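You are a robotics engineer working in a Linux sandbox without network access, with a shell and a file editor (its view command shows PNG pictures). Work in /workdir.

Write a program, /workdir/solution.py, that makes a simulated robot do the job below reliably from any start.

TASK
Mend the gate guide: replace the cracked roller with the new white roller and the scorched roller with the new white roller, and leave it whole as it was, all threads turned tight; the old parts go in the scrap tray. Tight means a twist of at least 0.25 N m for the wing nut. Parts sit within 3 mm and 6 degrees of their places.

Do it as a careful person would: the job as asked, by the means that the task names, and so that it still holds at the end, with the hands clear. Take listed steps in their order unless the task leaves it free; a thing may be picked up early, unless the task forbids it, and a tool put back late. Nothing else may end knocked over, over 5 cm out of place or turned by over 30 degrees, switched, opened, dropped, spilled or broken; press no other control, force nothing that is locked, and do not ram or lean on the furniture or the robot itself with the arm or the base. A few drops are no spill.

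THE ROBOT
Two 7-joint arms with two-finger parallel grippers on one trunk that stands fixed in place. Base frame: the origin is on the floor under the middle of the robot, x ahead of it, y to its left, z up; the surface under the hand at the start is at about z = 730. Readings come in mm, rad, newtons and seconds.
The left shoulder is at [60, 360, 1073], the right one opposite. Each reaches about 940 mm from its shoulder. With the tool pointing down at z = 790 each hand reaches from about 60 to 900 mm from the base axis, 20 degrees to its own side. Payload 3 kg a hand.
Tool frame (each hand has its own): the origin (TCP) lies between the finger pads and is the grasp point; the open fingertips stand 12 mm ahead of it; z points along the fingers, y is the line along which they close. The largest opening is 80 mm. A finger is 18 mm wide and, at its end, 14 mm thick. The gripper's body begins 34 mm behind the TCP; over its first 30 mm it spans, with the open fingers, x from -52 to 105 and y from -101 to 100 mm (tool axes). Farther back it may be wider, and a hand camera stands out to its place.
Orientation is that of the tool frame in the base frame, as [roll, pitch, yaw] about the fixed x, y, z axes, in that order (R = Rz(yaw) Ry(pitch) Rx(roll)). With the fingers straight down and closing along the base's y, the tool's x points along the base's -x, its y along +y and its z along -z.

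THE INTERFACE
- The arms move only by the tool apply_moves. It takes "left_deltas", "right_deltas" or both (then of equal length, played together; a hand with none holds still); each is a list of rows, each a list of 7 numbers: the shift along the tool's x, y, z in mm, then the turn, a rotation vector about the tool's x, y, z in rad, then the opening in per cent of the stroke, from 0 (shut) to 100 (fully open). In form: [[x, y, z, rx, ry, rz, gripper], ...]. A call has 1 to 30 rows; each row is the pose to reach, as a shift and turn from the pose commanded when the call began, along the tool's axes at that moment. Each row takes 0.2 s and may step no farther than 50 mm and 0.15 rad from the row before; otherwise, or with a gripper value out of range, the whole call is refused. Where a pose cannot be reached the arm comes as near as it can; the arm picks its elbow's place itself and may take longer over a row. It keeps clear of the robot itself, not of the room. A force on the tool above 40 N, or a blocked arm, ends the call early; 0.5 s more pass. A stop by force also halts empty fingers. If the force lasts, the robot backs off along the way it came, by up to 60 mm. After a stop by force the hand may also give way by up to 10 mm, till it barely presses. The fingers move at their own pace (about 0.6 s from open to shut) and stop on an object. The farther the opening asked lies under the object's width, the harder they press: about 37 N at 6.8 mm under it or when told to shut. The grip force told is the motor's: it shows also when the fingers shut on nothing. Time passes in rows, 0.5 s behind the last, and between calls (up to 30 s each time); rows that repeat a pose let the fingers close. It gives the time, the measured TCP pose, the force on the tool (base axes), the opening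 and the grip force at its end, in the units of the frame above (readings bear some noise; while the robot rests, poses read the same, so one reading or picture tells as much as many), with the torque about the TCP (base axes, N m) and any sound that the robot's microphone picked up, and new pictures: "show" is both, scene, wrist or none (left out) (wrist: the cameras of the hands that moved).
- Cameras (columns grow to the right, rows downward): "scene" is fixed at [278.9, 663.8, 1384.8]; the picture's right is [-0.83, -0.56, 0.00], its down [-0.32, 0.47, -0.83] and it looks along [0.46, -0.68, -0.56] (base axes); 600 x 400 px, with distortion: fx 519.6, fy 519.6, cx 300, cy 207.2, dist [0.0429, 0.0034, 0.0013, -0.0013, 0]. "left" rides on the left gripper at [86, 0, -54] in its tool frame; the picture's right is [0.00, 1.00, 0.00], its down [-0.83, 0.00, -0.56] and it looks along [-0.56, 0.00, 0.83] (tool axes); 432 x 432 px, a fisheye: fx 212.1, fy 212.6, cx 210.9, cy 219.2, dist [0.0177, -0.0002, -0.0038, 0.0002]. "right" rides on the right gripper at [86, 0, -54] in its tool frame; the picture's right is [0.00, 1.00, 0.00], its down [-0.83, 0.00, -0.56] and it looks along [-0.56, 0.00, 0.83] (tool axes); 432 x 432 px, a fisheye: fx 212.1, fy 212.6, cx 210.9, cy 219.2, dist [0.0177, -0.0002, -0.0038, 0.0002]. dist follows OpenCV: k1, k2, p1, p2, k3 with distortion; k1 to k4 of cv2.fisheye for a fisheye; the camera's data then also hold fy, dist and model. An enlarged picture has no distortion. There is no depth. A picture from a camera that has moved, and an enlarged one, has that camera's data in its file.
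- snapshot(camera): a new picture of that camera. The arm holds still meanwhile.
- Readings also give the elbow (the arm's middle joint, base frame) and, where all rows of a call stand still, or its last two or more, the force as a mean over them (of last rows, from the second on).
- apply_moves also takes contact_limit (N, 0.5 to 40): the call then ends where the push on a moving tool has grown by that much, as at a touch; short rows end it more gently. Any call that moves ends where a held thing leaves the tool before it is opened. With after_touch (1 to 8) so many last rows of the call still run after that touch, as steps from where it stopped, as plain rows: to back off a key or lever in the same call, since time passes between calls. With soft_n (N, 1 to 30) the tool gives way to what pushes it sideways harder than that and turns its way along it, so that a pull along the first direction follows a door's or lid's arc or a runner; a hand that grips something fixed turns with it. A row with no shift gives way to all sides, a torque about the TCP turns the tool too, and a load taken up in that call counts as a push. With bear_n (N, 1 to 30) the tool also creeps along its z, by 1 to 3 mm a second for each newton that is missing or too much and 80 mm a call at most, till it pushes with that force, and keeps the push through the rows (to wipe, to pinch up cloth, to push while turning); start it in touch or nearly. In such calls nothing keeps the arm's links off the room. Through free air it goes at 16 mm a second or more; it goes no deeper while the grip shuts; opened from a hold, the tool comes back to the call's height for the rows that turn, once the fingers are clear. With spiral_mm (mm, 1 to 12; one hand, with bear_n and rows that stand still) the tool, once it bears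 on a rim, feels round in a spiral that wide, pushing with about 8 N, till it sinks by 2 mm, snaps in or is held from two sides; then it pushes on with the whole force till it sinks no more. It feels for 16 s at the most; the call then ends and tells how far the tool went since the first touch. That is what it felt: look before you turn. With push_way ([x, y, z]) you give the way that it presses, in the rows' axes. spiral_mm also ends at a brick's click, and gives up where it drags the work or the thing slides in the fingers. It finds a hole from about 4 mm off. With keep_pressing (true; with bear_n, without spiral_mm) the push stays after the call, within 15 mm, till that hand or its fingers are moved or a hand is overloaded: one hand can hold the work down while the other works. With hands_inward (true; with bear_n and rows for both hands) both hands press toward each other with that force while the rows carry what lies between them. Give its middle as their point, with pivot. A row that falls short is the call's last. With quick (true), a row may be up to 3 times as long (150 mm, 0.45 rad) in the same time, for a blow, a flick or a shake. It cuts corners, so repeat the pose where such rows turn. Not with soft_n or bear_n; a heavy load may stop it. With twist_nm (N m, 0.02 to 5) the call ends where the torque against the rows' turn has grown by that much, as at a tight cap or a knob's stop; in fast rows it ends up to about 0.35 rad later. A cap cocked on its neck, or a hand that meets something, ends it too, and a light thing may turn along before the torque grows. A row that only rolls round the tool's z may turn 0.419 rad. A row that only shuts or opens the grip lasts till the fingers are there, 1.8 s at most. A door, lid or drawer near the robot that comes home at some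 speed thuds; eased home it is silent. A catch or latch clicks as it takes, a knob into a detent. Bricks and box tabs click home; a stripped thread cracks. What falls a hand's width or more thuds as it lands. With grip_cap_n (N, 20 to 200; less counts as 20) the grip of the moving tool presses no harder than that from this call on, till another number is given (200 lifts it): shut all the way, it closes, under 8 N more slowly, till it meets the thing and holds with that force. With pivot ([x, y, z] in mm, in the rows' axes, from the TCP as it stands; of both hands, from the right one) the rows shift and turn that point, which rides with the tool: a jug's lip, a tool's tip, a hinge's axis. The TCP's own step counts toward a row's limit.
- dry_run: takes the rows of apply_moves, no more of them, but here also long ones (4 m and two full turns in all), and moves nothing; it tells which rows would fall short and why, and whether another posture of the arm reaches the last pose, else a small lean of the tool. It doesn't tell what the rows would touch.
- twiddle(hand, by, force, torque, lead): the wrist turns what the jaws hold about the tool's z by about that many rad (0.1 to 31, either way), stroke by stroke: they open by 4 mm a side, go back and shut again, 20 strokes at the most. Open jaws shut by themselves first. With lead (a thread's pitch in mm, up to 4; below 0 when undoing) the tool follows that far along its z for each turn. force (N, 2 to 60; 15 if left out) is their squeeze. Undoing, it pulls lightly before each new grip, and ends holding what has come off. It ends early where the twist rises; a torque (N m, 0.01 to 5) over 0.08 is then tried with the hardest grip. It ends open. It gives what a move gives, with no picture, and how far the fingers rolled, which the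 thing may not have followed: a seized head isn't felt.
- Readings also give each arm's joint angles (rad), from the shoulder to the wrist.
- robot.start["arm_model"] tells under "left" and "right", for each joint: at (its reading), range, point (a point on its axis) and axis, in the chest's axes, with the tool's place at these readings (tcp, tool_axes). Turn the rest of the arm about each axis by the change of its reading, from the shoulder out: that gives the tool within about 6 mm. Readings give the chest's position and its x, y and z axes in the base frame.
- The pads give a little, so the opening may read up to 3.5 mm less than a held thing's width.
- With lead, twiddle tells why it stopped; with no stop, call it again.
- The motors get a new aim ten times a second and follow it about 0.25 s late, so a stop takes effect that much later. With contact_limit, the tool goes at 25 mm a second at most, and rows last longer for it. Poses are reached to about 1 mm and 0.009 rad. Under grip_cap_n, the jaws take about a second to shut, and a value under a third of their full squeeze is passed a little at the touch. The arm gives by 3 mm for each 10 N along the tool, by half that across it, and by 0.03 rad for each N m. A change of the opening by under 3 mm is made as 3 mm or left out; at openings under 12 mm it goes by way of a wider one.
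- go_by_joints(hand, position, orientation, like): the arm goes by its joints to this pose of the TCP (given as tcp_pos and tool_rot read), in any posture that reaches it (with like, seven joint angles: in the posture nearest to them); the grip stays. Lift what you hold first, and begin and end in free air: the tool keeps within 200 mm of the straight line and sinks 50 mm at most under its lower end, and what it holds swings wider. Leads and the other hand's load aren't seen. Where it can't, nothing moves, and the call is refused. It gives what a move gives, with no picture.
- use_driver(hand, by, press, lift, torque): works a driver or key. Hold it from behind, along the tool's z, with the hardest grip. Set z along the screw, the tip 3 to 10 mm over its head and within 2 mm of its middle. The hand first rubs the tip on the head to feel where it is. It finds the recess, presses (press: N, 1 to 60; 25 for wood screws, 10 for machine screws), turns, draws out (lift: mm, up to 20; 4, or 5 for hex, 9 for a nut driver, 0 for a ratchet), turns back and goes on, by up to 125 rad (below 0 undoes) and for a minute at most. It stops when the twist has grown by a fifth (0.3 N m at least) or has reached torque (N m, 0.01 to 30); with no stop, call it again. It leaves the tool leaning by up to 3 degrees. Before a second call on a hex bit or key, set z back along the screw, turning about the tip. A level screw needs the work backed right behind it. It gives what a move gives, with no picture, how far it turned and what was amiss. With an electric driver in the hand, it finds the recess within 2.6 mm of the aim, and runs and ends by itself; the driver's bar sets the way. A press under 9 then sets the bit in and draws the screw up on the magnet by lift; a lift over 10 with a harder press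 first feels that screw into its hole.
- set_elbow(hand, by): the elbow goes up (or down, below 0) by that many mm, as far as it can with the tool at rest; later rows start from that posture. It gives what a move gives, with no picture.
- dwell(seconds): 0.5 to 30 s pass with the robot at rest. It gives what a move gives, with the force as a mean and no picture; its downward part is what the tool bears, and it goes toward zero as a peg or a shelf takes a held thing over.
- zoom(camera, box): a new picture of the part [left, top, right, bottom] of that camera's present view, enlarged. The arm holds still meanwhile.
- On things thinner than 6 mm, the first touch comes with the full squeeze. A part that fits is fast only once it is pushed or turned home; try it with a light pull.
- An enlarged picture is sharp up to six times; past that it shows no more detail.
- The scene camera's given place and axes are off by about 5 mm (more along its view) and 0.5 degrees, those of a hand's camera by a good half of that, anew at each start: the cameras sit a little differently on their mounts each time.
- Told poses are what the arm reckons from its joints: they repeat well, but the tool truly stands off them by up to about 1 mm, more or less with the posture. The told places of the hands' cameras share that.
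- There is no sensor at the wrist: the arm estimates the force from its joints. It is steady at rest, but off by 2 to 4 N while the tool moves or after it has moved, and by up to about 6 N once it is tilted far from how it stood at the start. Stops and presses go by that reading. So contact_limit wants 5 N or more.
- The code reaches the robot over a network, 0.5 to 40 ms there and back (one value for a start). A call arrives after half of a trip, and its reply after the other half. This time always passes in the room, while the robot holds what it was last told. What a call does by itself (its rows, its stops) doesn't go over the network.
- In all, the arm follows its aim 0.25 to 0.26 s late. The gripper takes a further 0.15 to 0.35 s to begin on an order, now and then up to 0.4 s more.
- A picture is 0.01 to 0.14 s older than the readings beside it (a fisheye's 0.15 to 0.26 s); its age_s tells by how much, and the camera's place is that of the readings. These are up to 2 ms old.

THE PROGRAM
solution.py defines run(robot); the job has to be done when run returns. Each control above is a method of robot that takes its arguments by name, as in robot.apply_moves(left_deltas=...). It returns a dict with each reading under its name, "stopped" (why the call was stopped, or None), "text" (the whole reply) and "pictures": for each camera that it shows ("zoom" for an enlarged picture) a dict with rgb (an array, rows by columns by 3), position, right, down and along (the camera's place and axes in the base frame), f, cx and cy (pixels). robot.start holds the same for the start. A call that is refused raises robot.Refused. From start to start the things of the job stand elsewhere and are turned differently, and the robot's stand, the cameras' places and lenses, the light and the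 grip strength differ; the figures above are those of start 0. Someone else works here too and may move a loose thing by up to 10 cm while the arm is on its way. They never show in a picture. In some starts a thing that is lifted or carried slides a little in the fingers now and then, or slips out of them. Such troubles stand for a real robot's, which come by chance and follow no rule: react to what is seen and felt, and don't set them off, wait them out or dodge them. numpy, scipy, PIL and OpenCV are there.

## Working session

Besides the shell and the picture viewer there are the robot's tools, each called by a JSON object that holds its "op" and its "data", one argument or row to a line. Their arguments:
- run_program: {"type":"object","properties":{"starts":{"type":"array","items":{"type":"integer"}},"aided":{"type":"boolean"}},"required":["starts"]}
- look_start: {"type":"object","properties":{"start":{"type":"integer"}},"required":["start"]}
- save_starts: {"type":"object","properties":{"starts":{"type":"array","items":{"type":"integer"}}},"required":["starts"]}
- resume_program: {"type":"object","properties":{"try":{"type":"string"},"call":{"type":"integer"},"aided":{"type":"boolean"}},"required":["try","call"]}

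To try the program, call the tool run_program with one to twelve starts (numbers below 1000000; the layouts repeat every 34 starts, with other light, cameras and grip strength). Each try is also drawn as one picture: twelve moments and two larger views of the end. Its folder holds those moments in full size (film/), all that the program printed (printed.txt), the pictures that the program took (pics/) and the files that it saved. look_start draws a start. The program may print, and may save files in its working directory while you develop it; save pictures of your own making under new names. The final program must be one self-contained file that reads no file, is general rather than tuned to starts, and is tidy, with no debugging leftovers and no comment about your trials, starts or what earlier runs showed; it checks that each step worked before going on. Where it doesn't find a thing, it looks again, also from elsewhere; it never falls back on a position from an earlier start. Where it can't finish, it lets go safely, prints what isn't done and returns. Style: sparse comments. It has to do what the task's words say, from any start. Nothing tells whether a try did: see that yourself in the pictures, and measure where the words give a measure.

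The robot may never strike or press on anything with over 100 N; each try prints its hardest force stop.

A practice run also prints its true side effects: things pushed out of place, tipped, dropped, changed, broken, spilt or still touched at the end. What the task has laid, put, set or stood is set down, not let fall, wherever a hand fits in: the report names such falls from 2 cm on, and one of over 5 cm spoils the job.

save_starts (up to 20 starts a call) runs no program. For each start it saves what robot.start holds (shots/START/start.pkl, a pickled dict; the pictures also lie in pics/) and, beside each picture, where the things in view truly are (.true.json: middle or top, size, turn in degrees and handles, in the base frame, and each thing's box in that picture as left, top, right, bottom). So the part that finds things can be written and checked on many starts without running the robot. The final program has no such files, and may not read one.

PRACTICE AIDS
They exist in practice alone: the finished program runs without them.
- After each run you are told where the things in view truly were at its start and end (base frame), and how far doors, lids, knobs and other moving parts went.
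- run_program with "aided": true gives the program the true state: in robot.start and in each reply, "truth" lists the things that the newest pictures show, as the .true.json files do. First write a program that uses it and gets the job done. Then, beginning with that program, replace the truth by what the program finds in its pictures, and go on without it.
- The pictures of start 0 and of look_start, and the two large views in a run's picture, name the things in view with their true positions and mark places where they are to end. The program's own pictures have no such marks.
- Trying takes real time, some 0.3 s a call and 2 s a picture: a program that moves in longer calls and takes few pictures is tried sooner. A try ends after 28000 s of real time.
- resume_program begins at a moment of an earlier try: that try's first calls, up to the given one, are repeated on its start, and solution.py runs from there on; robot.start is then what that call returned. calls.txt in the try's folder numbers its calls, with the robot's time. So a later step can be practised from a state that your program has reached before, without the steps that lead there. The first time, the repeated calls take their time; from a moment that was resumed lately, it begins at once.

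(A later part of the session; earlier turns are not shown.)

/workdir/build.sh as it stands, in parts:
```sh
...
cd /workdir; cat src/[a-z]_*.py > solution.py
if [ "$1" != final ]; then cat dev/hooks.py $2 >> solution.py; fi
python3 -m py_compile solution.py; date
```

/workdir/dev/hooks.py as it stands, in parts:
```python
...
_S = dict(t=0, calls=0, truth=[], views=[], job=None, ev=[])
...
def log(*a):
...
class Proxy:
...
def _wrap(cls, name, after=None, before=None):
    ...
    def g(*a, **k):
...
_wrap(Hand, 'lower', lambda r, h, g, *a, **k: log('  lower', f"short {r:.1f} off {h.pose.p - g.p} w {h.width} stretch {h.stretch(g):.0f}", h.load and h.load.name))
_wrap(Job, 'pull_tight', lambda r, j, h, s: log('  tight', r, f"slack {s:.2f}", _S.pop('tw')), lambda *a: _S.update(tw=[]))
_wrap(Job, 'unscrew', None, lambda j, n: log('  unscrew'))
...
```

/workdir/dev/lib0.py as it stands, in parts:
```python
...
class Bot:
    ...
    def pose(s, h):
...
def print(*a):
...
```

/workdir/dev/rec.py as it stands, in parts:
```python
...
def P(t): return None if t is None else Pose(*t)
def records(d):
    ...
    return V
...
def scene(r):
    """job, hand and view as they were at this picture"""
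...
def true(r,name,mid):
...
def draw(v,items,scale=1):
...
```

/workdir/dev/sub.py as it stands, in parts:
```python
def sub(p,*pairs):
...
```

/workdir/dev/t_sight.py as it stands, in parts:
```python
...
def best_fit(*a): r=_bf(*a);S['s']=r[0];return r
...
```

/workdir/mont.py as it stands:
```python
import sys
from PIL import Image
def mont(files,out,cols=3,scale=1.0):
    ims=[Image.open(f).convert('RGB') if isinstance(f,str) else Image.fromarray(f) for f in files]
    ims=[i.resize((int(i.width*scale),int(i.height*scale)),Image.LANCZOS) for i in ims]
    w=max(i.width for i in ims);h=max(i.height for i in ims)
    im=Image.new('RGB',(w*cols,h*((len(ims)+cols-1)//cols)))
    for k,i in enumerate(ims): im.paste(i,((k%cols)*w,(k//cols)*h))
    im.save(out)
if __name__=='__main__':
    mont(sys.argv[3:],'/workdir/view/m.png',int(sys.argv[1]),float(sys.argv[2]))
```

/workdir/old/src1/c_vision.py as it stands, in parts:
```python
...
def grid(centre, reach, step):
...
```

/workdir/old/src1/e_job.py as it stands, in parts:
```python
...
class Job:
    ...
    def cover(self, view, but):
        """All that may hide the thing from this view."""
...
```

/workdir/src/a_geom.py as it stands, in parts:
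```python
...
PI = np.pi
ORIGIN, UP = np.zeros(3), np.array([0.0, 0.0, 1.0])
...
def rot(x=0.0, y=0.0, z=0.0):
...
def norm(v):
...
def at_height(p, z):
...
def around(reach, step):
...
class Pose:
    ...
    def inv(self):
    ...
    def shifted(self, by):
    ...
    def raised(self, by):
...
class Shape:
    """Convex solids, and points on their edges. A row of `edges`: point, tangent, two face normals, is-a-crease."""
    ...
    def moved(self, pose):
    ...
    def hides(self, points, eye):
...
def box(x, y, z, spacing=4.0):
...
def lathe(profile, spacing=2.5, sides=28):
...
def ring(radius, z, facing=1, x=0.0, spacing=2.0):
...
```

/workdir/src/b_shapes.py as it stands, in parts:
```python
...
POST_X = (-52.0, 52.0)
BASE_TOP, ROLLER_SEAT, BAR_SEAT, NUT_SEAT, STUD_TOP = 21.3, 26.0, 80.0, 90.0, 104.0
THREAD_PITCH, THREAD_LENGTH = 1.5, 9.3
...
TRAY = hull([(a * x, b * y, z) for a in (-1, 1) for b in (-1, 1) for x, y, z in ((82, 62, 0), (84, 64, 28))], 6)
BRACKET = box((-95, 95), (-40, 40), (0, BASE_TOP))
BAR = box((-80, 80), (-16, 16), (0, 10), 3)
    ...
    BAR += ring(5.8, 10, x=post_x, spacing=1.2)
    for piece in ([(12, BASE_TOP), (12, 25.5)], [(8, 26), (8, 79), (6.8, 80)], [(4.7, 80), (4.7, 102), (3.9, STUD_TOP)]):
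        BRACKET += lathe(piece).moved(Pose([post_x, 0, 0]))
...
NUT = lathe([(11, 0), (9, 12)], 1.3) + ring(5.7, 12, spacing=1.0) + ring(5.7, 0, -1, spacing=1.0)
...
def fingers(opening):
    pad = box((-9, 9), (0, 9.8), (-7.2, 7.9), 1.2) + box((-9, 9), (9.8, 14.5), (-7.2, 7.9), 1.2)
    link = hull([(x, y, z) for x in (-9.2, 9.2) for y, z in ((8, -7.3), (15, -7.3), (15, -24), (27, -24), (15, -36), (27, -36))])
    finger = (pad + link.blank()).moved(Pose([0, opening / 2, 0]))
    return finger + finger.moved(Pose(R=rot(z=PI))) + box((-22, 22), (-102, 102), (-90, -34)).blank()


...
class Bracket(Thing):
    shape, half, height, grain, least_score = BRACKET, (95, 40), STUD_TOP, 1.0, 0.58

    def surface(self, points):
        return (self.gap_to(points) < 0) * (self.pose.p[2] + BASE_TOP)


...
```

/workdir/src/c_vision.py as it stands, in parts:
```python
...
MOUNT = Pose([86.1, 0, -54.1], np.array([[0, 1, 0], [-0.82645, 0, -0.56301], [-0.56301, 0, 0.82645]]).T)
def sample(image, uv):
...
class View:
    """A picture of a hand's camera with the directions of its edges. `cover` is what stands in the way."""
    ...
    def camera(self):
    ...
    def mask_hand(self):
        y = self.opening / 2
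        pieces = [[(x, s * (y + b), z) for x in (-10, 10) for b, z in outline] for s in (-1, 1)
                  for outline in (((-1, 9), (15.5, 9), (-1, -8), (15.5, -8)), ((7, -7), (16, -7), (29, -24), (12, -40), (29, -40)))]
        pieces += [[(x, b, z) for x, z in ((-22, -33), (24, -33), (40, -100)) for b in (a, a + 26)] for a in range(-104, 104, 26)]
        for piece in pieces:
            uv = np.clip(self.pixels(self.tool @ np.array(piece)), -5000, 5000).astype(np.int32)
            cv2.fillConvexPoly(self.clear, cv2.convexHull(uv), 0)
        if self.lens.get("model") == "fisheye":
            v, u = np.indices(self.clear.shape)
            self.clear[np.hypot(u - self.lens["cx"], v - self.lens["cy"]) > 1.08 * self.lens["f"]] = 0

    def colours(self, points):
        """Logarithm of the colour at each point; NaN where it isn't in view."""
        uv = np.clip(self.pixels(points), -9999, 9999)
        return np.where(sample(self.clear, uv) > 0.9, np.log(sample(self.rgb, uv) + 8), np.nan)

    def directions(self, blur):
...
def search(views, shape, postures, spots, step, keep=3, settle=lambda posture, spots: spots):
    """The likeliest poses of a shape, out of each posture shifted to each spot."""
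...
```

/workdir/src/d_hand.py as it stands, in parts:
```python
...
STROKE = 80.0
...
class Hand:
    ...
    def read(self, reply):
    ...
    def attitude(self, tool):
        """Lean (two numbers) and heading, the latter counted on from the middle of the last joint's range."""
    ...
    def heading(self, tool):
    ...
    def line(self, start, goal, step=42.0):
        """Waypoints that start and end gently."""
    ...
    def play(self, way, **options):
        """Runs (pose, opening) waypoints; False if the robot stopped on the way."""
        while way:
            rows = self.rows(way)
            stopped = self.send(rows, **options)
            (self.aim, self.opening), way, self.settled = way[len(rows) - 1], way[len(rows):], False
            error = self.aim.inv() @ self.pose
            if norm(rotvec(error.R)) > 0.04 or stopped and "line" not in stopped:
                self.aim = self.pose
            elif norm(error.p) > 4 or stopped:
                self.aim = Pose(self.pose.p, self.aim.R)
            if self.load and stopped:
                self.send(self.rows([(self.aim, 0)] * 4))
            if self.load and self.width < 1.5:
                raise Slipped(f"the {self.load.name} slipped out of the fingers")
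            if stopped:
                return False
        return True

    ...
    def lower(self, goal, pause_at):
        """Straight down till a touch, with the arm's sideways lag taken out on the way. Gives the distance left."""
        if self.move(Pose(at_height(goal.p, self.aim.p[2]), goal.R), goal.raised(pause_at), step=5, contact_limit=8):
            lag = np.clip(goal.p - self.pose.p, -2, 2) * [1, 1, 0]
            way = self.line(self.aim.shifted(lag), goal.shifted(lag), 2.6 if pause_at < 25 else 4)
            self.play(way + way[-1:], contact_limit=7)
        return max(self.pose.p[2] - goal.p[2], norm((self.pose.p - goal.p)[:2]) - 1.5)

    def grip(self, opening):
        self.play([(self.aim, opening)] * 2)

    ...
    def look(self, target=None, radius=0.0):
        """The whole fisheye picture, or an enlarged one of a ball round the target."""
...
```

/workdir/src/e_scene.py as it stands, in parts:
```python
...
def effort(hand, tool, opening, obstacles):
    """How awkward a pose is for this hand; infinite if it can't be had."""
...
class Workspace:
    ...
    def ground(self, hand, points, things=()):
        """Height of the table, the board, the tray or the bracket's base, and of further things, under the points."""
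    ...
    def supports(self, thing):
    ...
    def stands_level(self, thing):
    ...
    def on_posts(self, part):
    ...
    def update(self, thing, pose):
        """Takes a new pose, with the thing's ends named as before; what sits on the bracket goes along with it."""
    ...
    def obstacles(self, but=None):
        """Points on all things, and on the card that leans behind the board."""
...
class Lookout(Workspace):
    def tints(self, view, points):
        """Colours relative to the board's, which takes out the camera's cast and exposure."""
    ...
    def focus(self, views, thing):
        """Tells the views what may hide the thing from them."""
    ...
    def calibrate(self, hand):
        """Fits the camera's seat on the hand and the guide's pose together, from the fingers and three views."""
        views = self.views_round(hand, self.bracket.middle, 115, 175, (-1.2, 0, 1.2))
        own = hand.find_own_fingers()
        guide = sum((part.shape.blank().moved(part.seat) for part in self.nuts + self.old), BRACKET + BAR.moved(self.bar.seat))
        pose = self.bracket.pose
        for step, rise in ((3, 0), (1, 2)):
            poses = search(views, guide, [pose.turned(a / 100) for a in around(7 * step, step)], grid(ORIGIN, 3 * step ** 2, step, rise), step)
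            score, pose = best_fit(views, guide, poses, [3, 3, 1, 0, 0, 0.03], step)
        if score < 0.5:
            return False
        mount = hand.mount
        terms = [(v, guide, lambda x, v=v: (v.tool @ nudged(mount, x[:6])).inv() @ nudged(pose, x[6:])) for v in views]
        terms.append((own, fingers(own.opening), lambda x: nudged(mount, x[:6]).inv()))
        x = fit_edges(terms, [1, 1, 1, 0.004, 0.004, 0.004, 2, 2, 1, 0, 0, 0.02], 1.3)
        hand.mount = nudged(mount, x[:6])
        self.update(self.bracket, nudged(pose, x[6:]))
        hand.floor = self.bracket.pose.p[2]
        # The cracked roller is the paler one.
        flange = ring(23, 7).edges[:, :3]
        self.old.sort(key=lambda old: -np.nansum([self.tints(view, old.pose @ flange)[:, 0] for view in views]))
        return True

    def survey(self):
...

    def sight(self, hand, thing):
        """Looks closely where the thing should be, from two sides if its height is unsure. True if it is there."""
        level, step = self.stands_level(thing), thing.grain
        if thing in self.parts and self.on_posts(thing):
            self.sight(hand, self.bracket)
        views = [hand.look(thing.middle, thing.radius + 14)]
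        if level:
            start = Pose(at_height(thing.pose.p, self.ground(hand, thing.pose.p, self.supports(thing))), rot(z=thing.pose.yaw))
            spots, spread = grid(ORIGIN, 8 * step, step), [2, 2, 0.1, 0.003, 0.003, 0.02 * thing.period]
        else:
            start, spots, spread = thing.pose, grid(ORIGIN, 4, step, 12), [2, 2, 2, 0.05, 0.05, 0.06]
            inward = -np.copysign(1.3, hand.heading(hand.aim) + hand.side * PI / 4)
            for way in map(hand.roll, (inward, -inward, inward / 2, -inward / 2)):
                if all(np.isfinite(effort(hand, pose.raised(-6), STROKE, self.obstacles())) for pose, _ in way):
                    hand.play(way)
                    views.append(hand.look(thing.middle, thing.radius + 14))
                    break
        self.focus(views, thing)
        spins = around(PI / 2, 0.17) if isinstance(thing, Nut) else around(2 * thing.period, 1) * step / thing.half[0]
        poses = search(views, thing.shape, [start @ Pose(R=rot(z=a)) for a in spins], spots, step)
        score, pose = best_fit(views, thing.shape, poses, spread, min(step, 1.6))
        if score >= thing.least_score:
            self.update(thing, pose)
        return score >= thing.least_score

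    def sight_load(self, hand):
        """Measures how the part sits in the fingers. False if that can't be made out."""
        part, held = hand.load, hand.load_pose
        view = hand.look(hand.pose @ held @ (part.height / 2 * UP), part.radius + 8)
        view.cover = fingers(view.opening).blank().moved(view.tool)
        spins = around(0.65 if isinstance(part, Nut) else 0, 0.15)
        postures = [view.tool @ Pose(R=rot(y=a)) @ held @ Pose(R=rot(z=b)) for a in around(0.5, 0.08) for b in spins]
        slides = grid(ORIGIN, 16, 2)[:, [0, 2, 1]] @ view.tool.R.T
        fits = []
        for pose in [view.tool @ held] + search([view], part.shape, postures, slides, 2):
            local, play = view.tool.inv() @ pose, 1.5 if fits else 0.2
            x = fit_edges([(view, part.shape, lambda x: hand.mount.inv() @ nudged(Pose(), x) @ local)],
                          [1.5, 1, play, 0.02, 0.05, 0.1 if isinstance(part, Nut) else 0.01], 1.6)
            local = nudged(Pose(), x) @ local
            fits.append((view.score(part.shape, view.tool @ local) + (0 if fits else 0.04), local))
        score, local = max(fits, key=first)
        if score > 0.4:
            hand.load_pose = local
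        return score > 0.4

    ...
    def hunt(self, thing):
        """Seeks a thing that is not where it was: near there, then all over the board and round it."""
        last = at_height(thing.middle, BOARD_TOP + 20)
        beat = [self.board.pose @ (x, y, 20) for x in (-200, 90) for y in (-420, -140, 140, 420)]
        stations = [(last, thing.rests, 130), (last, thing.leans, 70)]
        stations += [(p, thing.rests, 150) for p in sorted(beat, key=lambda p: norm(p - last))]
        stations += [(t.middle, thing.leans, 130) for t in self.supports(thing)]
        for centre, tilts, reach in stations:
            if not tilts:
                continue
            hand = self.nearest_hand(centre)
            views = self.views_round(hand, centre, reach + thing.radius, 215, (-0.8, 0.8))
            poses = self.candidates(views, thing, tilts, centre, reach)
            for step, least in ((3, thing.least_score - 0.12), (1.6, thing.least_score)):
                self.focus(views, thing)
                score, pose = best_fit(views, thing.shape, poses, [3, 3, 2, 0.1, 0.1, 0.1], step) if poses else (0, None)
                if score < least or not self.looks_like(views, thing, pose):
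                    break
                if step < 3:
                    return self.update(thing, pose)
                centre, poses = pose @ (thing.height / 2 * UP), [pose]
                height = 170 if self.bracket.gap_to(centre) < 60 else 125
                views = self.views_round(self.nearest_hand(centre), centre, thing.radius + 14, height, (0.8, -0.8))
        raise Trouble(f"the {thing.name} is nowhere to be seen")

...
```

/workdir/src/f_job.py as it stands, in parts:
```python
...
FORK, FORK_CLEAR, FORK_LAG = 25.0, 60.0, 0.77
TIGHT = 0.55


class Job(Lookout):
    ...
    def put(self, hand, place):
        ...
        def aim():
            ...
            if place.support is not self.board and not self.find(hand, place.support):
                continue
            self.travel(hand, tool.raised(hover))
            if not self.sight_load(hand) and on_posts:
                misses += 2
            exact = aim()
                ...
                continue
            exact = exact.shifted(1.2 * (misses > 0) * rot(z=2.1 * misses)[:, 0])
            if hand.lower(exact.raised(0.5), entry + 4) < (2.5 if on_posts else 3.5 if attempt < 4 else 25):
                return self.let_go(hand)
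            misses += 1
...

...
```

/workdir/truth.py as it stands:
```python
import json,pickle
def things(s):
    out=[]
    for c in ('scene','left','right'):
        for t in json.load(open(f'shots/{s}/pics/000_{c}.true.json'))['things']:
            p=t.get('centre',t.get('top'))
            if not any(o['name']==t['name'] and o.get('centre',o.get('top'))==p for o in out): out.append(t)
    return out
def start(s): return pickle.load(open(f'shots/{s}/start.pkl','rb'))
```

```bash
cd /workdir && cat > dev/t_stud.py <<'E'
exec(open('/workdir/dev/rec.py').read())
out={}
for d in sorted(glob.glob(sys.argv[1])):
    V=records(d)
    for k in range(len(V)-2):
        if V[k]['who'][-2:]==['sight','sight'] and V[k+2]['part']==V[k+1]['part']==V[k]['part'] and V[k+2]['who'][-1]=='sight':
            j,h,v=scene(V[k]);_,h1,v1=scene(V[k+1]);_,h2,v2=scene(V[k+2])
            if norm(v1.tool.p-v2.tool.p)>5: continue
            part=min([p for p in j.parts if j.on_posts(p)],key=lambda p:norm((p.middle+62*UP-v.tool.p)*[3,3,1]))
            if not isinstance(part,Nut): continue
            t=true(V[k+1],part.name,part.middle)
            row=[]
            fits={}
            j.focus([v],j.bracket)
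            for name,sp in dict(fix=[2,2,.1,.003,.003,.06],z=[2,2,1.5,.003,.003,.06],zt=[2,2,1.5,.01,.01,.06]).items():
                fits[name]=best_fit([v],BRACKET,[j.bracket.pose],sp,1)[1]
            j.update(j.bracket,fits['fix']);j.focus([v1,v2],part)
            p0=Pose(np.array(t['centre'])-11*UP,rot(z=np.radians(t['yaw'])))
            s,p=best_fit([v1,v2],NUT,[p0],[2,2,2,.05,.05,.06],1.6)
            H=rot(z=-h.attitude(v.tool)[2])
            for name,f in fits.items():
                e=H@(f@(part.seat.p[0],0,t['centre'][2]-12-742)-p.p);row.append(e);out.setdefault(name,[]).append(e)
            print(d[5:],k,h.name,t['centre'][2],*row)
for n,e in out.items(): print(n,np.mean(e,0).round(2).tolist(),np.std(e,0).round(2).tolist())
E
python3 dev/t_stud.py 'runs/017_*'
cat > dev/t_sort.py <<'E'
exec(open('/workdir/dev/rec.py').read())
ims=[]
for d in sorted(glob.glob(sys.argv[1])):
    V=records(d)
    j,_,_=scene(V[10])
    for ks in ((2,3,4),(6,7,8)):
        vs=[]
        for k in ks:
            _,h,v=scene(V[k]);h.mount=P([r for r in V[10:] if r['hand']==h.name][0]['mount']) if any(r['hand']==h.name for r in V[10:]) else h.mount;v.mask_hand();vs.append(v)
        res=[]
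        for old in sorted(j.old,key=lambda o:o.seat.p[0]):
            pts=old.pose@np.vstack([ring(23,7.2).edges[:,:3]]+[ring(20.2,z).edges[:,:3] for z in (15,25,35,45)])
            c=[]
            for v in vs:
                j.focus([v],None);c.append(v.colours(pts)[~v.cover.hides(pts,v.camera.p)])
            c=np.vstack(c);res.append(np.nanmedian(c,0))
        t=[t for t in V[2]['truth'] if t['name']=='cracked roller'][0]
        print(d[5:],h.name,(j.bracket.pose.inv()@t['centre'])[0].round(),(res[0]-res[1]).round(2).tolist())
E
python3 dev/t_sort.py 'runs/01[47]_*'
```

```text
014_start1 right -51.0 [0.5699999928474426, 0.6399999856948853, 0.5299999713897705]
014_start1 left -51.0 [0.30000001192092896, 0.33000001311302185, 0.23000000417232513]
014_start10 right -51.0 [0.49000000953674316, 0.550000011920929, 0.46000000834465027]
014_start10 left -51.0 [0.3799999952316284, 0.4300000071525574, 0.3100000023841858]
014_start11 right -51.0 [0.6000000238418579, 0.6600000262260437, 0.5600000023841858]
014_start11 left -51.0 [0.49000000953674316, 0.5400000214576721, 0.4399999976158142]
014_start12 left -53.0 [0.5799999833106995, 0.6299999952316284, 0.5299999713897705]
014_start12 right -53.0 [0.8799999952316284, 0.9300000071525574, 0.8299999833106995]
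014_start13 right -52.0 [0.6000000238418579, 0.6700000166893005, 0.5600000023841858]
014_start13 left -52.0 [0.3700000047683716, 0.41999998688697815, 0.3100000023841858]
014_start17 right -51.0 [0.550000011920929, 0.6200000047683716, 0.5199999809265137]
014_start17 left -51.0 [0.28999999165534973, 0.3400000035762787, 0.23999999463558197]
014_start2 right -51.0 [0.49000000953674316, 0.550000011920929, 0.4399999976158142]
014_start2 left -51.0 [0.30000001192092896, 0.3499999940395355, 0.2199999988079071]
014_start21 left -53.0 [0.4699999988079071, 0.5, 0.38999998569488525]
014_start21 right -53.0 [0.6299999952316284, 0.6499999761581421, 0.5299999713897705]
014_start29 right -51.0 [0.5299999713897705, 0.5899999737739563, 0.49000000953674316]
014_start29 left -51.0 [0.25999999046325684, 0.3199999928474426, 0.20999999344348907]
014_start3 right -51.0 [0.47999998927116394, 0.5299999713897705, 0.41999998688697815]
014_start3 left -51.0 [0.33000001311302185, 0.36000001430511475, 0.25]
014_start5 right -51.0 [0.5199999809265137, 0.5400000214576721, 0.46000000834465027]
014_start5 left -51.0 [0.3199999928474426, 0.3700000047683716, 0.23999999463558197]
014_start7 right -51.0 [0.6700000166893005, 0.7400000095367432, 0.6299999952316284]
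014_start7 left -51.0 [0.3700000047683716, 0.4000000059604645, 0.30000001192092896]
017_start3 left -51.0 [0.36000001430511475, 0.3499999940395355, 0.23999999463558197]
017_start3 right -51.0 [0.5099999904632568, 0.550000011920929, 0.44999998807907104]
017_start5 left -52.0 [0.3700000047683716, 0.4099999964237213, 0.2800000011920929]
017_start5 right -52.0 [0.5600000023841858, 0.5899999737739563, 0.5099999904632568]
```

```bash
cd /workdir && python3 - <<'E'
import pickle
V=pickle.load(open('runs/017_start3/views.pkl','rb'))
for k in range(9,17): print(k,V[k]['who'],V[k]['part'])
E
sed -i "s/==V\[k+1\]\['part'\]==V\[k\]\['part'\]/==V[k+1]['part']/; s/V\[k\]\['who'\]\[-2:\]==\['sight','sight'\]/V[k]['who'].count('sight')==2/; s/V\[k+2\]\['who'\]\[-1\]=='sight'/V[k+2]['who'].count('sight')==1/" dev/t_stud.py; python3 dev/t_stud.py 'runs/017_*'
```

```text
9 ['calibrate', 'find_own_fingers', '<lambda>'] None
10 ['sight', 'sight', '<lambda>'] 0
11 ['find', 'sight', '<lambda>'] 0
12 ['find', 'sight', '<lambda>'] 0
13 ['sight', 'sight', '<lambda>'] 0
14 ['find', 'sight', '<lambda>'] 0
15 ['find', 'sight', '<lambda>'] 0
16 ['put', 'sight_load', '<lambda>'] 0
017_start3 10 right 844.0 [-0.2  0.  -0.9] [-0.   0.  -1.5] [-0.1 -0.  -1.5]
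017_start3 13 right 853.0 [-0.8 -0.2 -0.8] [-1.  -0.3 -1.4] [-1.5 -0.4 -1.5]
017_start3 18 right 844.0 [-0.5 -0.2 -1.3] [-0.5 -0.2 -1.6] [-0.5 -0.2 -1.4]
017_start3 21 right 853.0 [ 0.2  0.  -1. ] [ 0.2  0.2 -1.4] [-0.4  0.3 -1.1]
017_start3 99 right 853.0 [-0.4  0.2 -1. ] [-0.6  0.1 -1.5] [-1.2 -0.2 -1.5]
017_start3 102 right 853.0 [-1.2  0.1 -0.9] [-1.2  0.1 -1.2] [-1.4  0.1 -1.2]
017_start3 105 right 844.0 [ 0.1 -0.6 -0.6] [ 0.2 -0.6 -1. ] [ 0.2 -0.7 -1. ]
017_start3 111 right 853.0 [-0.   0.2 -0.8] [-0.1  0.4 -1.5] [-0.3  0.2 -1.4]
017_start3 114 right 853.0 [-1.8 -0.9 -0.8] [-1.8 -0.7 -1.2] [-1.9 -0.9 -1.3]
017_start3 117 right 844.0 [-1.3 -0.9 -0.6] [-1.3 -0.9 -0.6] [-1.2 -0.8 -0.6]
017_start5 10 right 844.0 [-0.6 -0.6 -0.6] [-0.7 -0.6 -1.5] [-0.7 -0.6 -1.3]
017_start5 13 right 853.0 [-0.7 -0.9 -0.5] [-0.2 -0.7 -1.3] [-0.3 -0.4 -1.2]
017_start5 18 right 844.0 [ 0.2 -0.1 -0.5] [ 0.5 -0.1 -1.7] [ 0.4 -0.5 -1.8]
017_start5 21 right 853.0 [ 0.1  0.1 -1.4] [ 0.4 -0.1 -2.5] [ 0.3  0.3 -2.5]
017_start5 66 right 853.0 [-0.4 -0.1 -0.1] [-0.6 -0.2 -1.1] [-0.9  0.2 -0.9]
017_start5 69 right 853.0 [-0.2 -0.  -0.7] [-0.5 -0.2 -1.7] [-0.7  0.4 -1.5]
017_start5 72 right 844.0 [-0.1 -1.2 -0.7] [ 0.2 -0.8 -1.7] [-0.3 -1.1 -1.3]
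017_start5 78 right 853.0 [-0.1  0.6 -0.9] [ 0.1  0.4 -2. ] [-0.   0.9 -1.8]
017_start5 81 right 853.0 [-1.7 -0.8 -0.6] [-1.7 -0.8 -0.6] [-2.  -0.9 -1. ]
017_start5 84 right 844.0 [ 0.2 -0.3 -0.6] [ 0.3 -0.4 -1.4] [-0.  -0.2 -1.2]
fix [-0.47, -0.28, -0.77] [0.61, 0.46, 0.28]
z [-0.42, -0.27, -1.42] [0.68, 0.4, 0.42]
zt [-0.64, -0.21, -1.36] [0.69, 0.5, 0.38]
```

```bash
cd /workdir && cat > dev/t_o.py <<'E'
exec(open('/workdir/dev/rec.py').read())
V=records('runs/017_start3')
ims=[]
for k in (50,56):
    j,h,v=scene(V[k]);j.focus([v],j.bracket)
    s,p=best_fit([v],BRACKET,[j.bracket.pose],[2,2,1.5,.003,.003,.06],1)
    print(s,p.p,v.rgb.shape)
    ims.append(draw(v,[(BRACKET,p)],800/v.rgb.shape[0]))
cv2.imwrite('view/m.png',np.hstack(ims)[...,::-1])
E
python3 dev/t_o.py
```

```text
0.7750057288975639 [785.2 -57.3 741. ] (432, 432, 3)
0.5887740855840147 [785.6 -57.3 742.2] (432, 432, 3)
```

View /workdir/view/m.png

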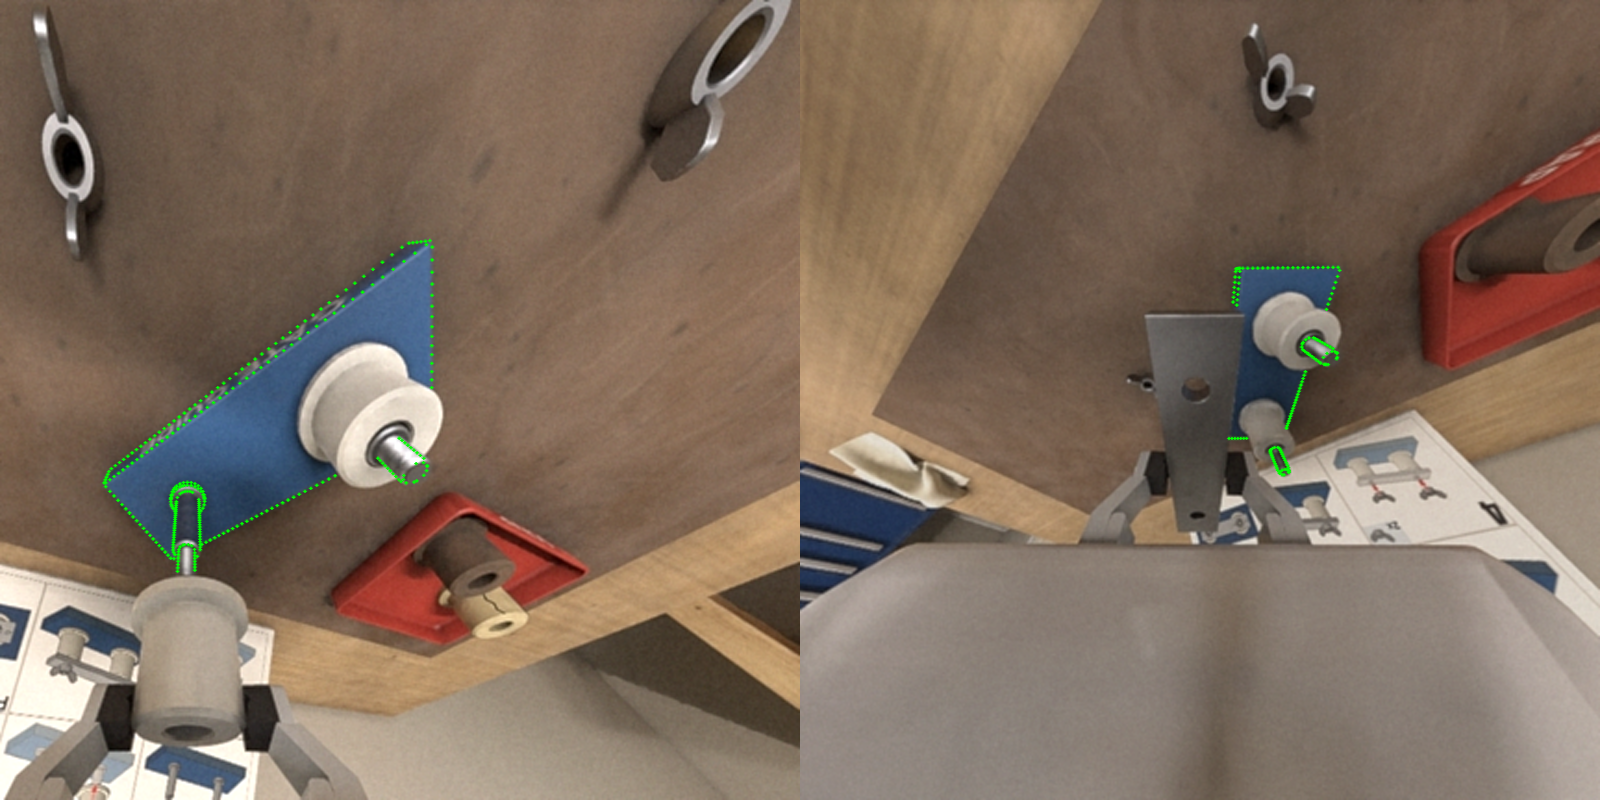

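```bash
cd /workdir && cat > dev/t_bev.py <<'E'
exec(open('/workdir/dev/rec.py').read())
POSTS=Shape()
for post_x in POST_X:
    for piece in ([(12, 22), (12, 25.5)], [(8, 26), (8, 79), (6.8, 80)], [(4.7, 80), (4.7, 102), (3.9, STUD_TOP)]):
        POSTS += lathe(piece).moved(Pose([post_x, 0, 0]))
data=[records(d) for d in sorted(glob.glob(sys.argv[1]))]
for inset,top in eval(sys.argv[2]):
  BRACKET=box((-95+inset,95-inset),(-40+inset,40-inset),(inset,top))+POSTS
  out={}
  for V in data:
    j0,_,_=scene(V[10]);cal={}
    for ks in ((2,3,4,5),(6,7,8,9)):
        h=[h for h in j0.hands if h.name==V[ks[0]]['hand']][0];h.mount=MOUNT
        vs=[View(h,V[k]['pic'],V[k]['width']) for k in ks]
        for v in vs[:3]: v.mask_hand()
        j0.views_round=lambda *a:vs[:3];h.look=lambda *a:vs[3]
        j0.calibrate(h);cal[h.name]=h.mount,h.floor
        out.setdefault('floor',[]).append([h.floor-742])
    def sc(k):
        j,h,v=scene(V[k]);h.mount,h.floor=cal[h.name];return j,h,v
    for k in range(len(V)-2):
        if V[k]['who'].count('sight')==2 and V[k+2]['part']==V[k+1]['part'] and V[k+2]['who'].count('sight')==1:
            j,h,v=sc(k);_,h1,v1=sc(k+1);_,h2,v2=sc(k+2)
            if norm(v1.tool.p-v2.tool.p)>5: continue
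            part=min([p for p in j.parts if j.on_posts(p)],key=lambda p:norm((p.middle+62*UP-v.tool.p)*[3,3,1]))
            t=true(V[k+1],part.name,part.middle);fits={}
            j.focus([v],j.bracket);b=Pose(at_height(j.bracket.pose.p,h.floor),rot(z=j.bracket.pose.yaw))
            for name,sp in dict(fix=[2,2,.1,.003,.003,.06],z=[2,2,1.5,.003,.003,.06]).items():
                s,fits[name]=best_fit([v],BRACKET,[b],sp,1)
            out.setdefault('score',[]).append([s])
            j.update(j.bracket,fits['fix']);j.focus([v1,v2],part)
            p0=Pose(np.array(t['centre'])-(part.height/2-1)*UP,rot(z=np.radians(t['yaw'])))
            s,p=best_fit([v1,v2],part.shape,[p0],[2,2,2,.05,.05,.06],1.6)
            H=rot(z=-h.attitude(v.tool)[2])
            for name,f in fits.items():
                out.setdefault(name+type(part).__name__,[]).append(H@(f@(part.seat.p[0],0,t['centre'][2]-part.height/2-742)-p.p))
  print(inset,top)
  for n,e in out.items(): print('  ',n,len(e),np.mean(e,0).round(2).tolist(),np.std(e,0).round(2).tolist())
E
time python3 dev/t_bev.py 'runs/017_*' '[(0,21.3),(0.4,21.5),(0.4,20.7),(0.7,21.3)]'
```

```text
0 21.3
   floor 4 [0.81] [0.64]
   score 31 [0.81] [0.06]
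   fixNut 20 [-0.42, -0.28, -0.74] [0.62, 0.46, 0.26]
   zNut 20 [-0.37, -0.26, -1.42] [0.68, 0.4, 0.43]
   fixBar 3 [-0.16, -0.24, -0.52] [0.7, 0.11, 0.1]
   zBar 3 [-0.2, -0.22, -1.44] [0.7, 0.12, 0.32]
   fixRoller 8 [-0.13, 0.14, -0.96] [0.42, 0.4, 0.37]
   zRoller 8 [0.07, 0.15, -1.91] [0.53, 0.37, 0.63]
0.4 21.5
   floor 4 [1.29] [0.53]
   score 31 [0.81] [0.06]
   fixNut 20 [-0.5, -0.36, -0.42] [0.72, 0.51, 0.29]
   zNut 20 [-0.47, -0.3, -0.85] [0.72, 0.47, 0.55]
   fixBar 3 [0.01, -0.25, -0.28] [0.31, 0.12, 0.2]
   zBar 3 [-0.0, -0.24, -0.36] [0.31, 0.12, 0.33]
   fixRoller 8 [-0.48, 0.08, -0.68] [0.46, 0.37, 0.42]
   zRoller 8 [-0.23, 0.12, -1.38] [0.5, 0.35, 0.65]
0.4 20.7
   floor 4 [1.44] [0.46]
   score 31 [0.82] [0.05]
   fixNut 20 [-0.39, -0.35, -0.26] [0.64, 0.43, 0.29]
   zNut 20 [-0.41, -0.34, -0.37] [0.67, 0.42, 0.57]
   fixBar 3 [0.05, -0.29, -0.08] [0.35, 0.12, 0.16]
   zBar 3 [0.05, -0.28, 0.21] [0.36, 0.13, 0.28]
   fixRoller 8 [-0.33, 0.03, -0.56] [0.44, 0.26, 0.41]
   zRoller 8 [-0.29, 0.08, -0.76] [0.47, 0.25, 0.53]
0.7 21.3
   floor 4 [1.67] [0.47]
   score 31 [0.81] [0.05]
   fixNut 20 [-0.48, -0.43, -0.14] [0.71, 0.62, 0.32]
   zNut 20 [-0.5, -0.39, -0.19] [0.74, 0.59, 0.76]
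   fixBar 3 [-0.07, -0.29, -0.01] [0.36, 0.13, 0.2]
   zBar 3 [-0.07, -0.28, 0.78] [0.39, 0.13, 0.28]
   fixRoller 8 [-0.52, -0.05, -0.46] [0.4, 0.32, 0.45]
   zRoller 8 [-0.49, 0.01, -0.66] [0.43, 0.32, 0.7]
real	1m3.459s
user	1m1.967s
sys	0m1.684s
```

```bash
cd /workdir && cat dev/sub.py && cat > /tmp/e.py <<'E'
import sys; sys.path.insert(0,'/workdir/dev')
from sub import sub
sub('src/b_shapes.py',
("= 21.3, 26.0,","= 20.7, 26.0,"),
("BRACKET = box((-95, 95), (-40, 40), (0, BASE_TOP))","BRACKET = box((-94.5, 94.5), (-39.5, 39.5), (0.5, BASE_TOP))"),
("([(12, BASE_TOP), (12, 25.5)]","([(12, 22), (12, 25.5)]"),
("pad = box((-9, 9), (0, 9.8), (-7.2, 7.9), 1.2) + box((-9, 9), (9.8, 14.5), (-7.2, 7.9), 1.2)","pad = box((-9, 9), (0, 9.8), (-6.2, 8.9), 1.2) + box((-9, 9), (9.8, 14.5), (-6.2, 8.9), 1.2)"),
("((8, -7.3), (15, -7.3), (15, -24), (27, -24), (15, -36), (27, -36))","((8, -6.3), (15, -6.3), (15, -23), (27, -23), (15, -35), (27, -35))"),
("(-102, 102), (-90, -34))","(-102, 102), (-90, -33))"),
("STUD_TOP, 1.0, 0.58","STUD_TOP, 1.0, 0.55"))
sub('src/c_vision.py',
("(((-1, 9), (15.5, 9), (-1, -8), (15.5, -8)), ((7, -7), (16, -7), (29, -24), (12, -40), (29, -40)))","(((-1, 10), (15.5, 10), (-1, -7), (15.5, -7)), ((7, -6), (16, -6), (29, -23), (12, -40), (29, -40)))"),
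("((-22, -33), (24, -33), (40, -100))","((-22, -32), (24, -32), (40, -100))"),
('''        return np.where(sample(self.clear, uv) > 0.9, np.log(sample(self.rgb, uv) + 8), np.nan)
''','''        hidden = self.cover.hides(points.reshape(-1, 3), self.camera.p).reshape(*points.shape[:-1], 1)
        return np.where(hidden | (sample(self.clear, uv) < 0.9), np.nan, np.log(sample(self.rgb, uv) + 8))
'''))
sub('src/d_hand.py',
('''with the arm's sideways lag taken out''','''with the arm's lag taken out'''),
('''            lag = np.clip(goal.p - self.pose.p, -2, 2) * [1, 1, 0]
            way = self.line(self.aim.shifted(lag), goal.shifted(lag), 2.6 if pause_at < 25 else 4)
''','''            self.aim = Pose(self.pose.p, self.aim.R)
            way = self.line(Pose(at_height(goal.p, self.aim.p[2]), goal.R), goal, 2.6 if pause_at < 25 else 4)
'''),
('''    def grip(self, opening):''','''    def feel_for_hole(self, goal):
        self.play([(self.aim, self.opening)] * 3, bear_n=8, spiral_mm=4, push_way=(-UP @ self.aim.R).tolist())
        self.aim = Pose(self.pose.p, self.aim.R)
        return self.pose.p[2] - goal.p[2]

    def grip(self, opening):'''))
s=open('src/e_scene.py').read()
a=s.index('    def sight(self, hand, thing):');b=s.index('    def sight_load')
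s=s[:a]+'''    def turn_aside(self, hand):
        inward = -np.copysign(1.3, hand.heading(hand.aim) + hand.side * PI / 4)
        for way in map(hand.roll, (inward, -inward, inward / 2, -inward / 2)):
            if all(np.isfinite(effort(hand, pose.raised(-6), STROKE, self.obstacles())) for pose, _ in way):
                return hand.play(way)
        return False

    def sight(self, hand, thing):
        """Looks closely where the thing should be, at a part from two sides. True if it is there."""
        loose, step = thing in self.parts, thing.grain
        if loose and self.on_posts(thing):
            self.sight(hand, self.bracket)
        views = [hand.look(thing.middle, thing.radius + 14)]
        if loose and self.turn_aside(hand):
            views.append(hand.look(thing.middle, thing.radius + 14))
        self.focus(views, thing)
        start, spots, spread = thing.pose, grid(ORIGIN, 4, step, 12), [2, 2, 2, 0.05, 0.05, 0.06]
        if not loose or self.stands_level(thing):
            start = Pose(at_height(thing.pose.p, self.ground(hand, thing.pose.p, self.supports(thing))), rot(z=thing.pose.yaw))
            spots, spread = grid(ORIGIN, 8 * step, step), [2, 2, 1 if views[1:] else 0.1, 0.003, 0.003, 0.02 * thing.period]
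        spins = around(PI / 2, 0.17) if isinstance(thing, Nut) else around(2 * thing.period, 1) * step / thing.half[0]
        poses = search(views, thing.shape, [start @ Pose(R=rot(z=a)) for a in spins], spots, step)
        score, pose = best_fit(views, thing.shape, poses, spread, min(step, 1.6))
        if score >= thing.least_score:
            self.update(thing, pose)
        return score >= thing.least_score

'''+s[b:]
open('src/e_scene.py','w').write(s)
sub('src/e_scene.py',
('''        # The cracked roller is the paler one.
        flange = ring(23, 7).edges[:, :3]
        self.old.sort(key=lambda old: -np.nansum([self.tints(view, old.pose @ flange)[:, 0] for view in views]))
''','''        # The cracked roller is the paler one.
        self.focus(views, None)
        skin = np.vstack([ring(20.3, z).edges[:, :3] for z in range(10, 50, 10)])
        self.old.sort(key=lambda old: -np.nanmedian([view.colours(old.pose @ skin)[:, 1] for view in views]))
'''),
("[1.5, 1, play, 0.02,","[play, 1, 1.5, 0.02,"),
("        for centre, tilts, reach in stations:","        spread = [3, 3, 2, 0.1, 0.1, 0.1] if thing.leans else [3, 3, 0.1, 0, 0, 0.1]\n        for centre, tilts, reach in stations:"),
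("poses, [3, 3, 2, 0.1, 0.1, 0.1], step) if poses","poses, spread, step) if poses"))
sub('src/f_job.py',
('''            exact = exact.shifted(1.2 * (misses > 0) * rot(z=2.1 * misses)[:, 0])
            if hand.lower(exact.raised(0.5), entry + 4) < (2.5 if on_posts else 3.5 if attempt < 4 else 25):
''','''            exact = exact.raised(0.5) @ Pose([RETRY_SHIFTS[misses % 4], 0, 0])
            short = hand.lower(exact, entry + 4)
            if on_posts and part is not self.bar and short > 2:
                short = hand.feel_for_hole(exact)
            if short < (2.5 if on_posts else 3.5 if attempt < 4 else 25):
'''),
("TIGHT = 0.55\n","TIGHT = 0.55\nRETRY_SHIFTS = (0.0, 0.0, 1.6, -1.6)\n"))
sub('dev/hooks.py',("_wrap(Job, 'pull_tight'","_wrap(Hand, 'feel_for_hole', lambda r, h, g: log('  FEEL', f\"short {r:.1f} off {h.pose.p - g.p} w {h.width}\"))\n_wrap(Job, 'pull_tight'"))
E
python3 /tmp/e.py
cat > dev/x_off.py <<'E'
# deliberate misalignment of nut and roller
_lower = Hand.lower
def lower(h, goal, pause):
    if h.load and not isinstance(h.load, Bar) and pause > 5 and not _S.get(id(h.load)):
        _S[id(h.load)] = 1; k = _S['k'] = _S.get('k', 0) + 1
        goal = goal.shifted((3 if isinstance(h.load, Nut) else 4) * rot(z=2.0 * k)[:, 0]); log('OFFSET')
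    return _lower(h, goal, pause)
Hand.lower = lower
E
./build.sh dev dev/x_off.py
```

```text
def sub(p,*pairs):
    s=open(p).read()
    for a,b in pairs:
        assert s.count(a)==1,(p,a,s.count(a))
        s=s.replace(a,b)
    open(p,'w').write(s)
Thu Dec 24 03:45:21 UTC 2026
```

{"op": "run_program", "data": {
  "starts": [7,4],
  "aided": true
}}

```text
start 7: the program ran to its end; ended at 936 s after 481 calls; force stops 0; side effects: none; picture: runs/018_start7/film.png
truly, at the start (base frame, mm): guide bracket middle [788.0, -68.0, 794.0], turned -87.0 degrees; white roller middle [684.0, -181.0, 768.0], turned 128.0 degrees; white roller middle [762.0, -306.0, 768.0], turned -114.0 degrees; bridge bar middle [788.0, -68.0, 827.0], turned -87.0 degrees; wing nut middle [785.0, -16.0, 844.0], turned -87.0 degrees; wing nut middle [791.0, -120.0, 844.0], turned -87.0 degrees; cracked roller middle [785.0, -16.0, 794.0], turned -87.0 degrees; scorched roller middle [791.0, -120.0, 794.0], turned -87.0 degrees; scrap tray top [780.0, 261.0, 746.0], turned -92.0 degrees; scrap tray middle [780.0, 261.0, 756.0], turned -92.0 degrees; brown job board middle [690.0, -5.0, 736.0], turned -92.0 degrees
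truly, at the end (base frame, mm): guide bracket middle [789.0, -66.0, 794.0], turned -87.0 degrees; white roller middle [785.0, -14.0, 794.0], turned 134.0 degrees; white roller middle [792.0, -118.0, 794.0], turned -94.0 degrees; bridge bar middle [789.0, -66.0, 827.0], turned -87.0 degrees; wing nut middle [786.0, -14.0, 844.0], turned -2.0 degrees; wing nut middle [791.0, -118.0, 844.0], turned -10.0 degrees; cracked roller middle [783.0, 302.0, 772.0], turned -123.0 degrees; scorched roller middle [778.0, 219.0, 772.0], turned 5.0 degrees; scrap tray top [780.0, 262.0, 746.0], turned -92.0 degrees; cloth middle [552.0, -561.0, 741.0], its own corners [[579.0, -601.0, 731.0], [613.0, -502.0, 731.0], [476.0, -480.0, 731.0], [487.0, -621.0, 733.0]], 54% lying open
The gate guide is mended and the old rollers are in the scrap tray.

start 4: the program ran to its end; ended at 986 s after 487 calls; force stops 0; side effects: none; picture: runs/018_start4/film.png
truly, at the start (base frame, mm): guide bracket middle [677.0, -145.0, 794.0], turned -72.0 degrees; white roller middle [878.0, -131.0, 768.0], turned -19.0 degrees; white roller middle [876.0, -259.0, 768.0], turned 122.0 degrees; bridge bar middle [677.0, -145.0, 827.0], turned -72.0 degrees; wing nut middle [661.0, -96.0, 844.0], turned -72.0 degrees; wing nut middle [693.0, -195.0, 844.0], turned -72.0 degrees; cracked roller middle [661.0, -96.0, 794.0], turned -72.0 degrees; scorched roller middle [693.0, -195.0, 794.0], turned -72.0 degrees; scrap tray top [792.0, 342.0, 746.0], turned -90.0 degrees; cloth middle [552.0, -511.0, 741.0], its own corners [[579.0, -551.0, 731.0], [613.0, -452.0, 731.0], [476.0, -430.0, 731.0], [487.0, -571.0, 733.0]], 54% lying open; brown job board middle [712.0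, 72.0, 736.0], turned -90.0 degrees
truly, at the end (base frame, mm): guide bracket middle [674.0, -145.0, 794.0], turned -72.0 degrees; white roller middle [659.0, -96.0, 794.0], turned -10.0 degrees; white roller middle [690.0, -195.0, 794.0], turned 152.0 degrees; bridge bar middle [674.0, -145.0, 827.0], turned -72.0 degrees; wing nut middle [658.0, -96.0, 844.0], turned 173.0 degrees; wing nut middle [690.0, -195.0, 844.0], turned -16.0 degrees; cracked roller middle [793.0, 384.0, 772.0], turned -28.0 degrees; scorched roller middle [792.0, 299.0, 772.0], turned 27.0 degrees; scrap tray top [792.0, 342.0, 746.0], turned -90.0 degrees; cloth middle [552.0, -511.0, 741.0], its own corners [[579.0, -551.0, 731.0], [613.0, -452.0, 731.0], [476.0, -430.0, 731.0], [487.0, -571.0, 733.0]], 54% lying open; scrap tray middle [792.0, 342.0, 756.0], turned -90.0 degrees
The gate guide is mended and the old rollers are in the scrap tray.
```

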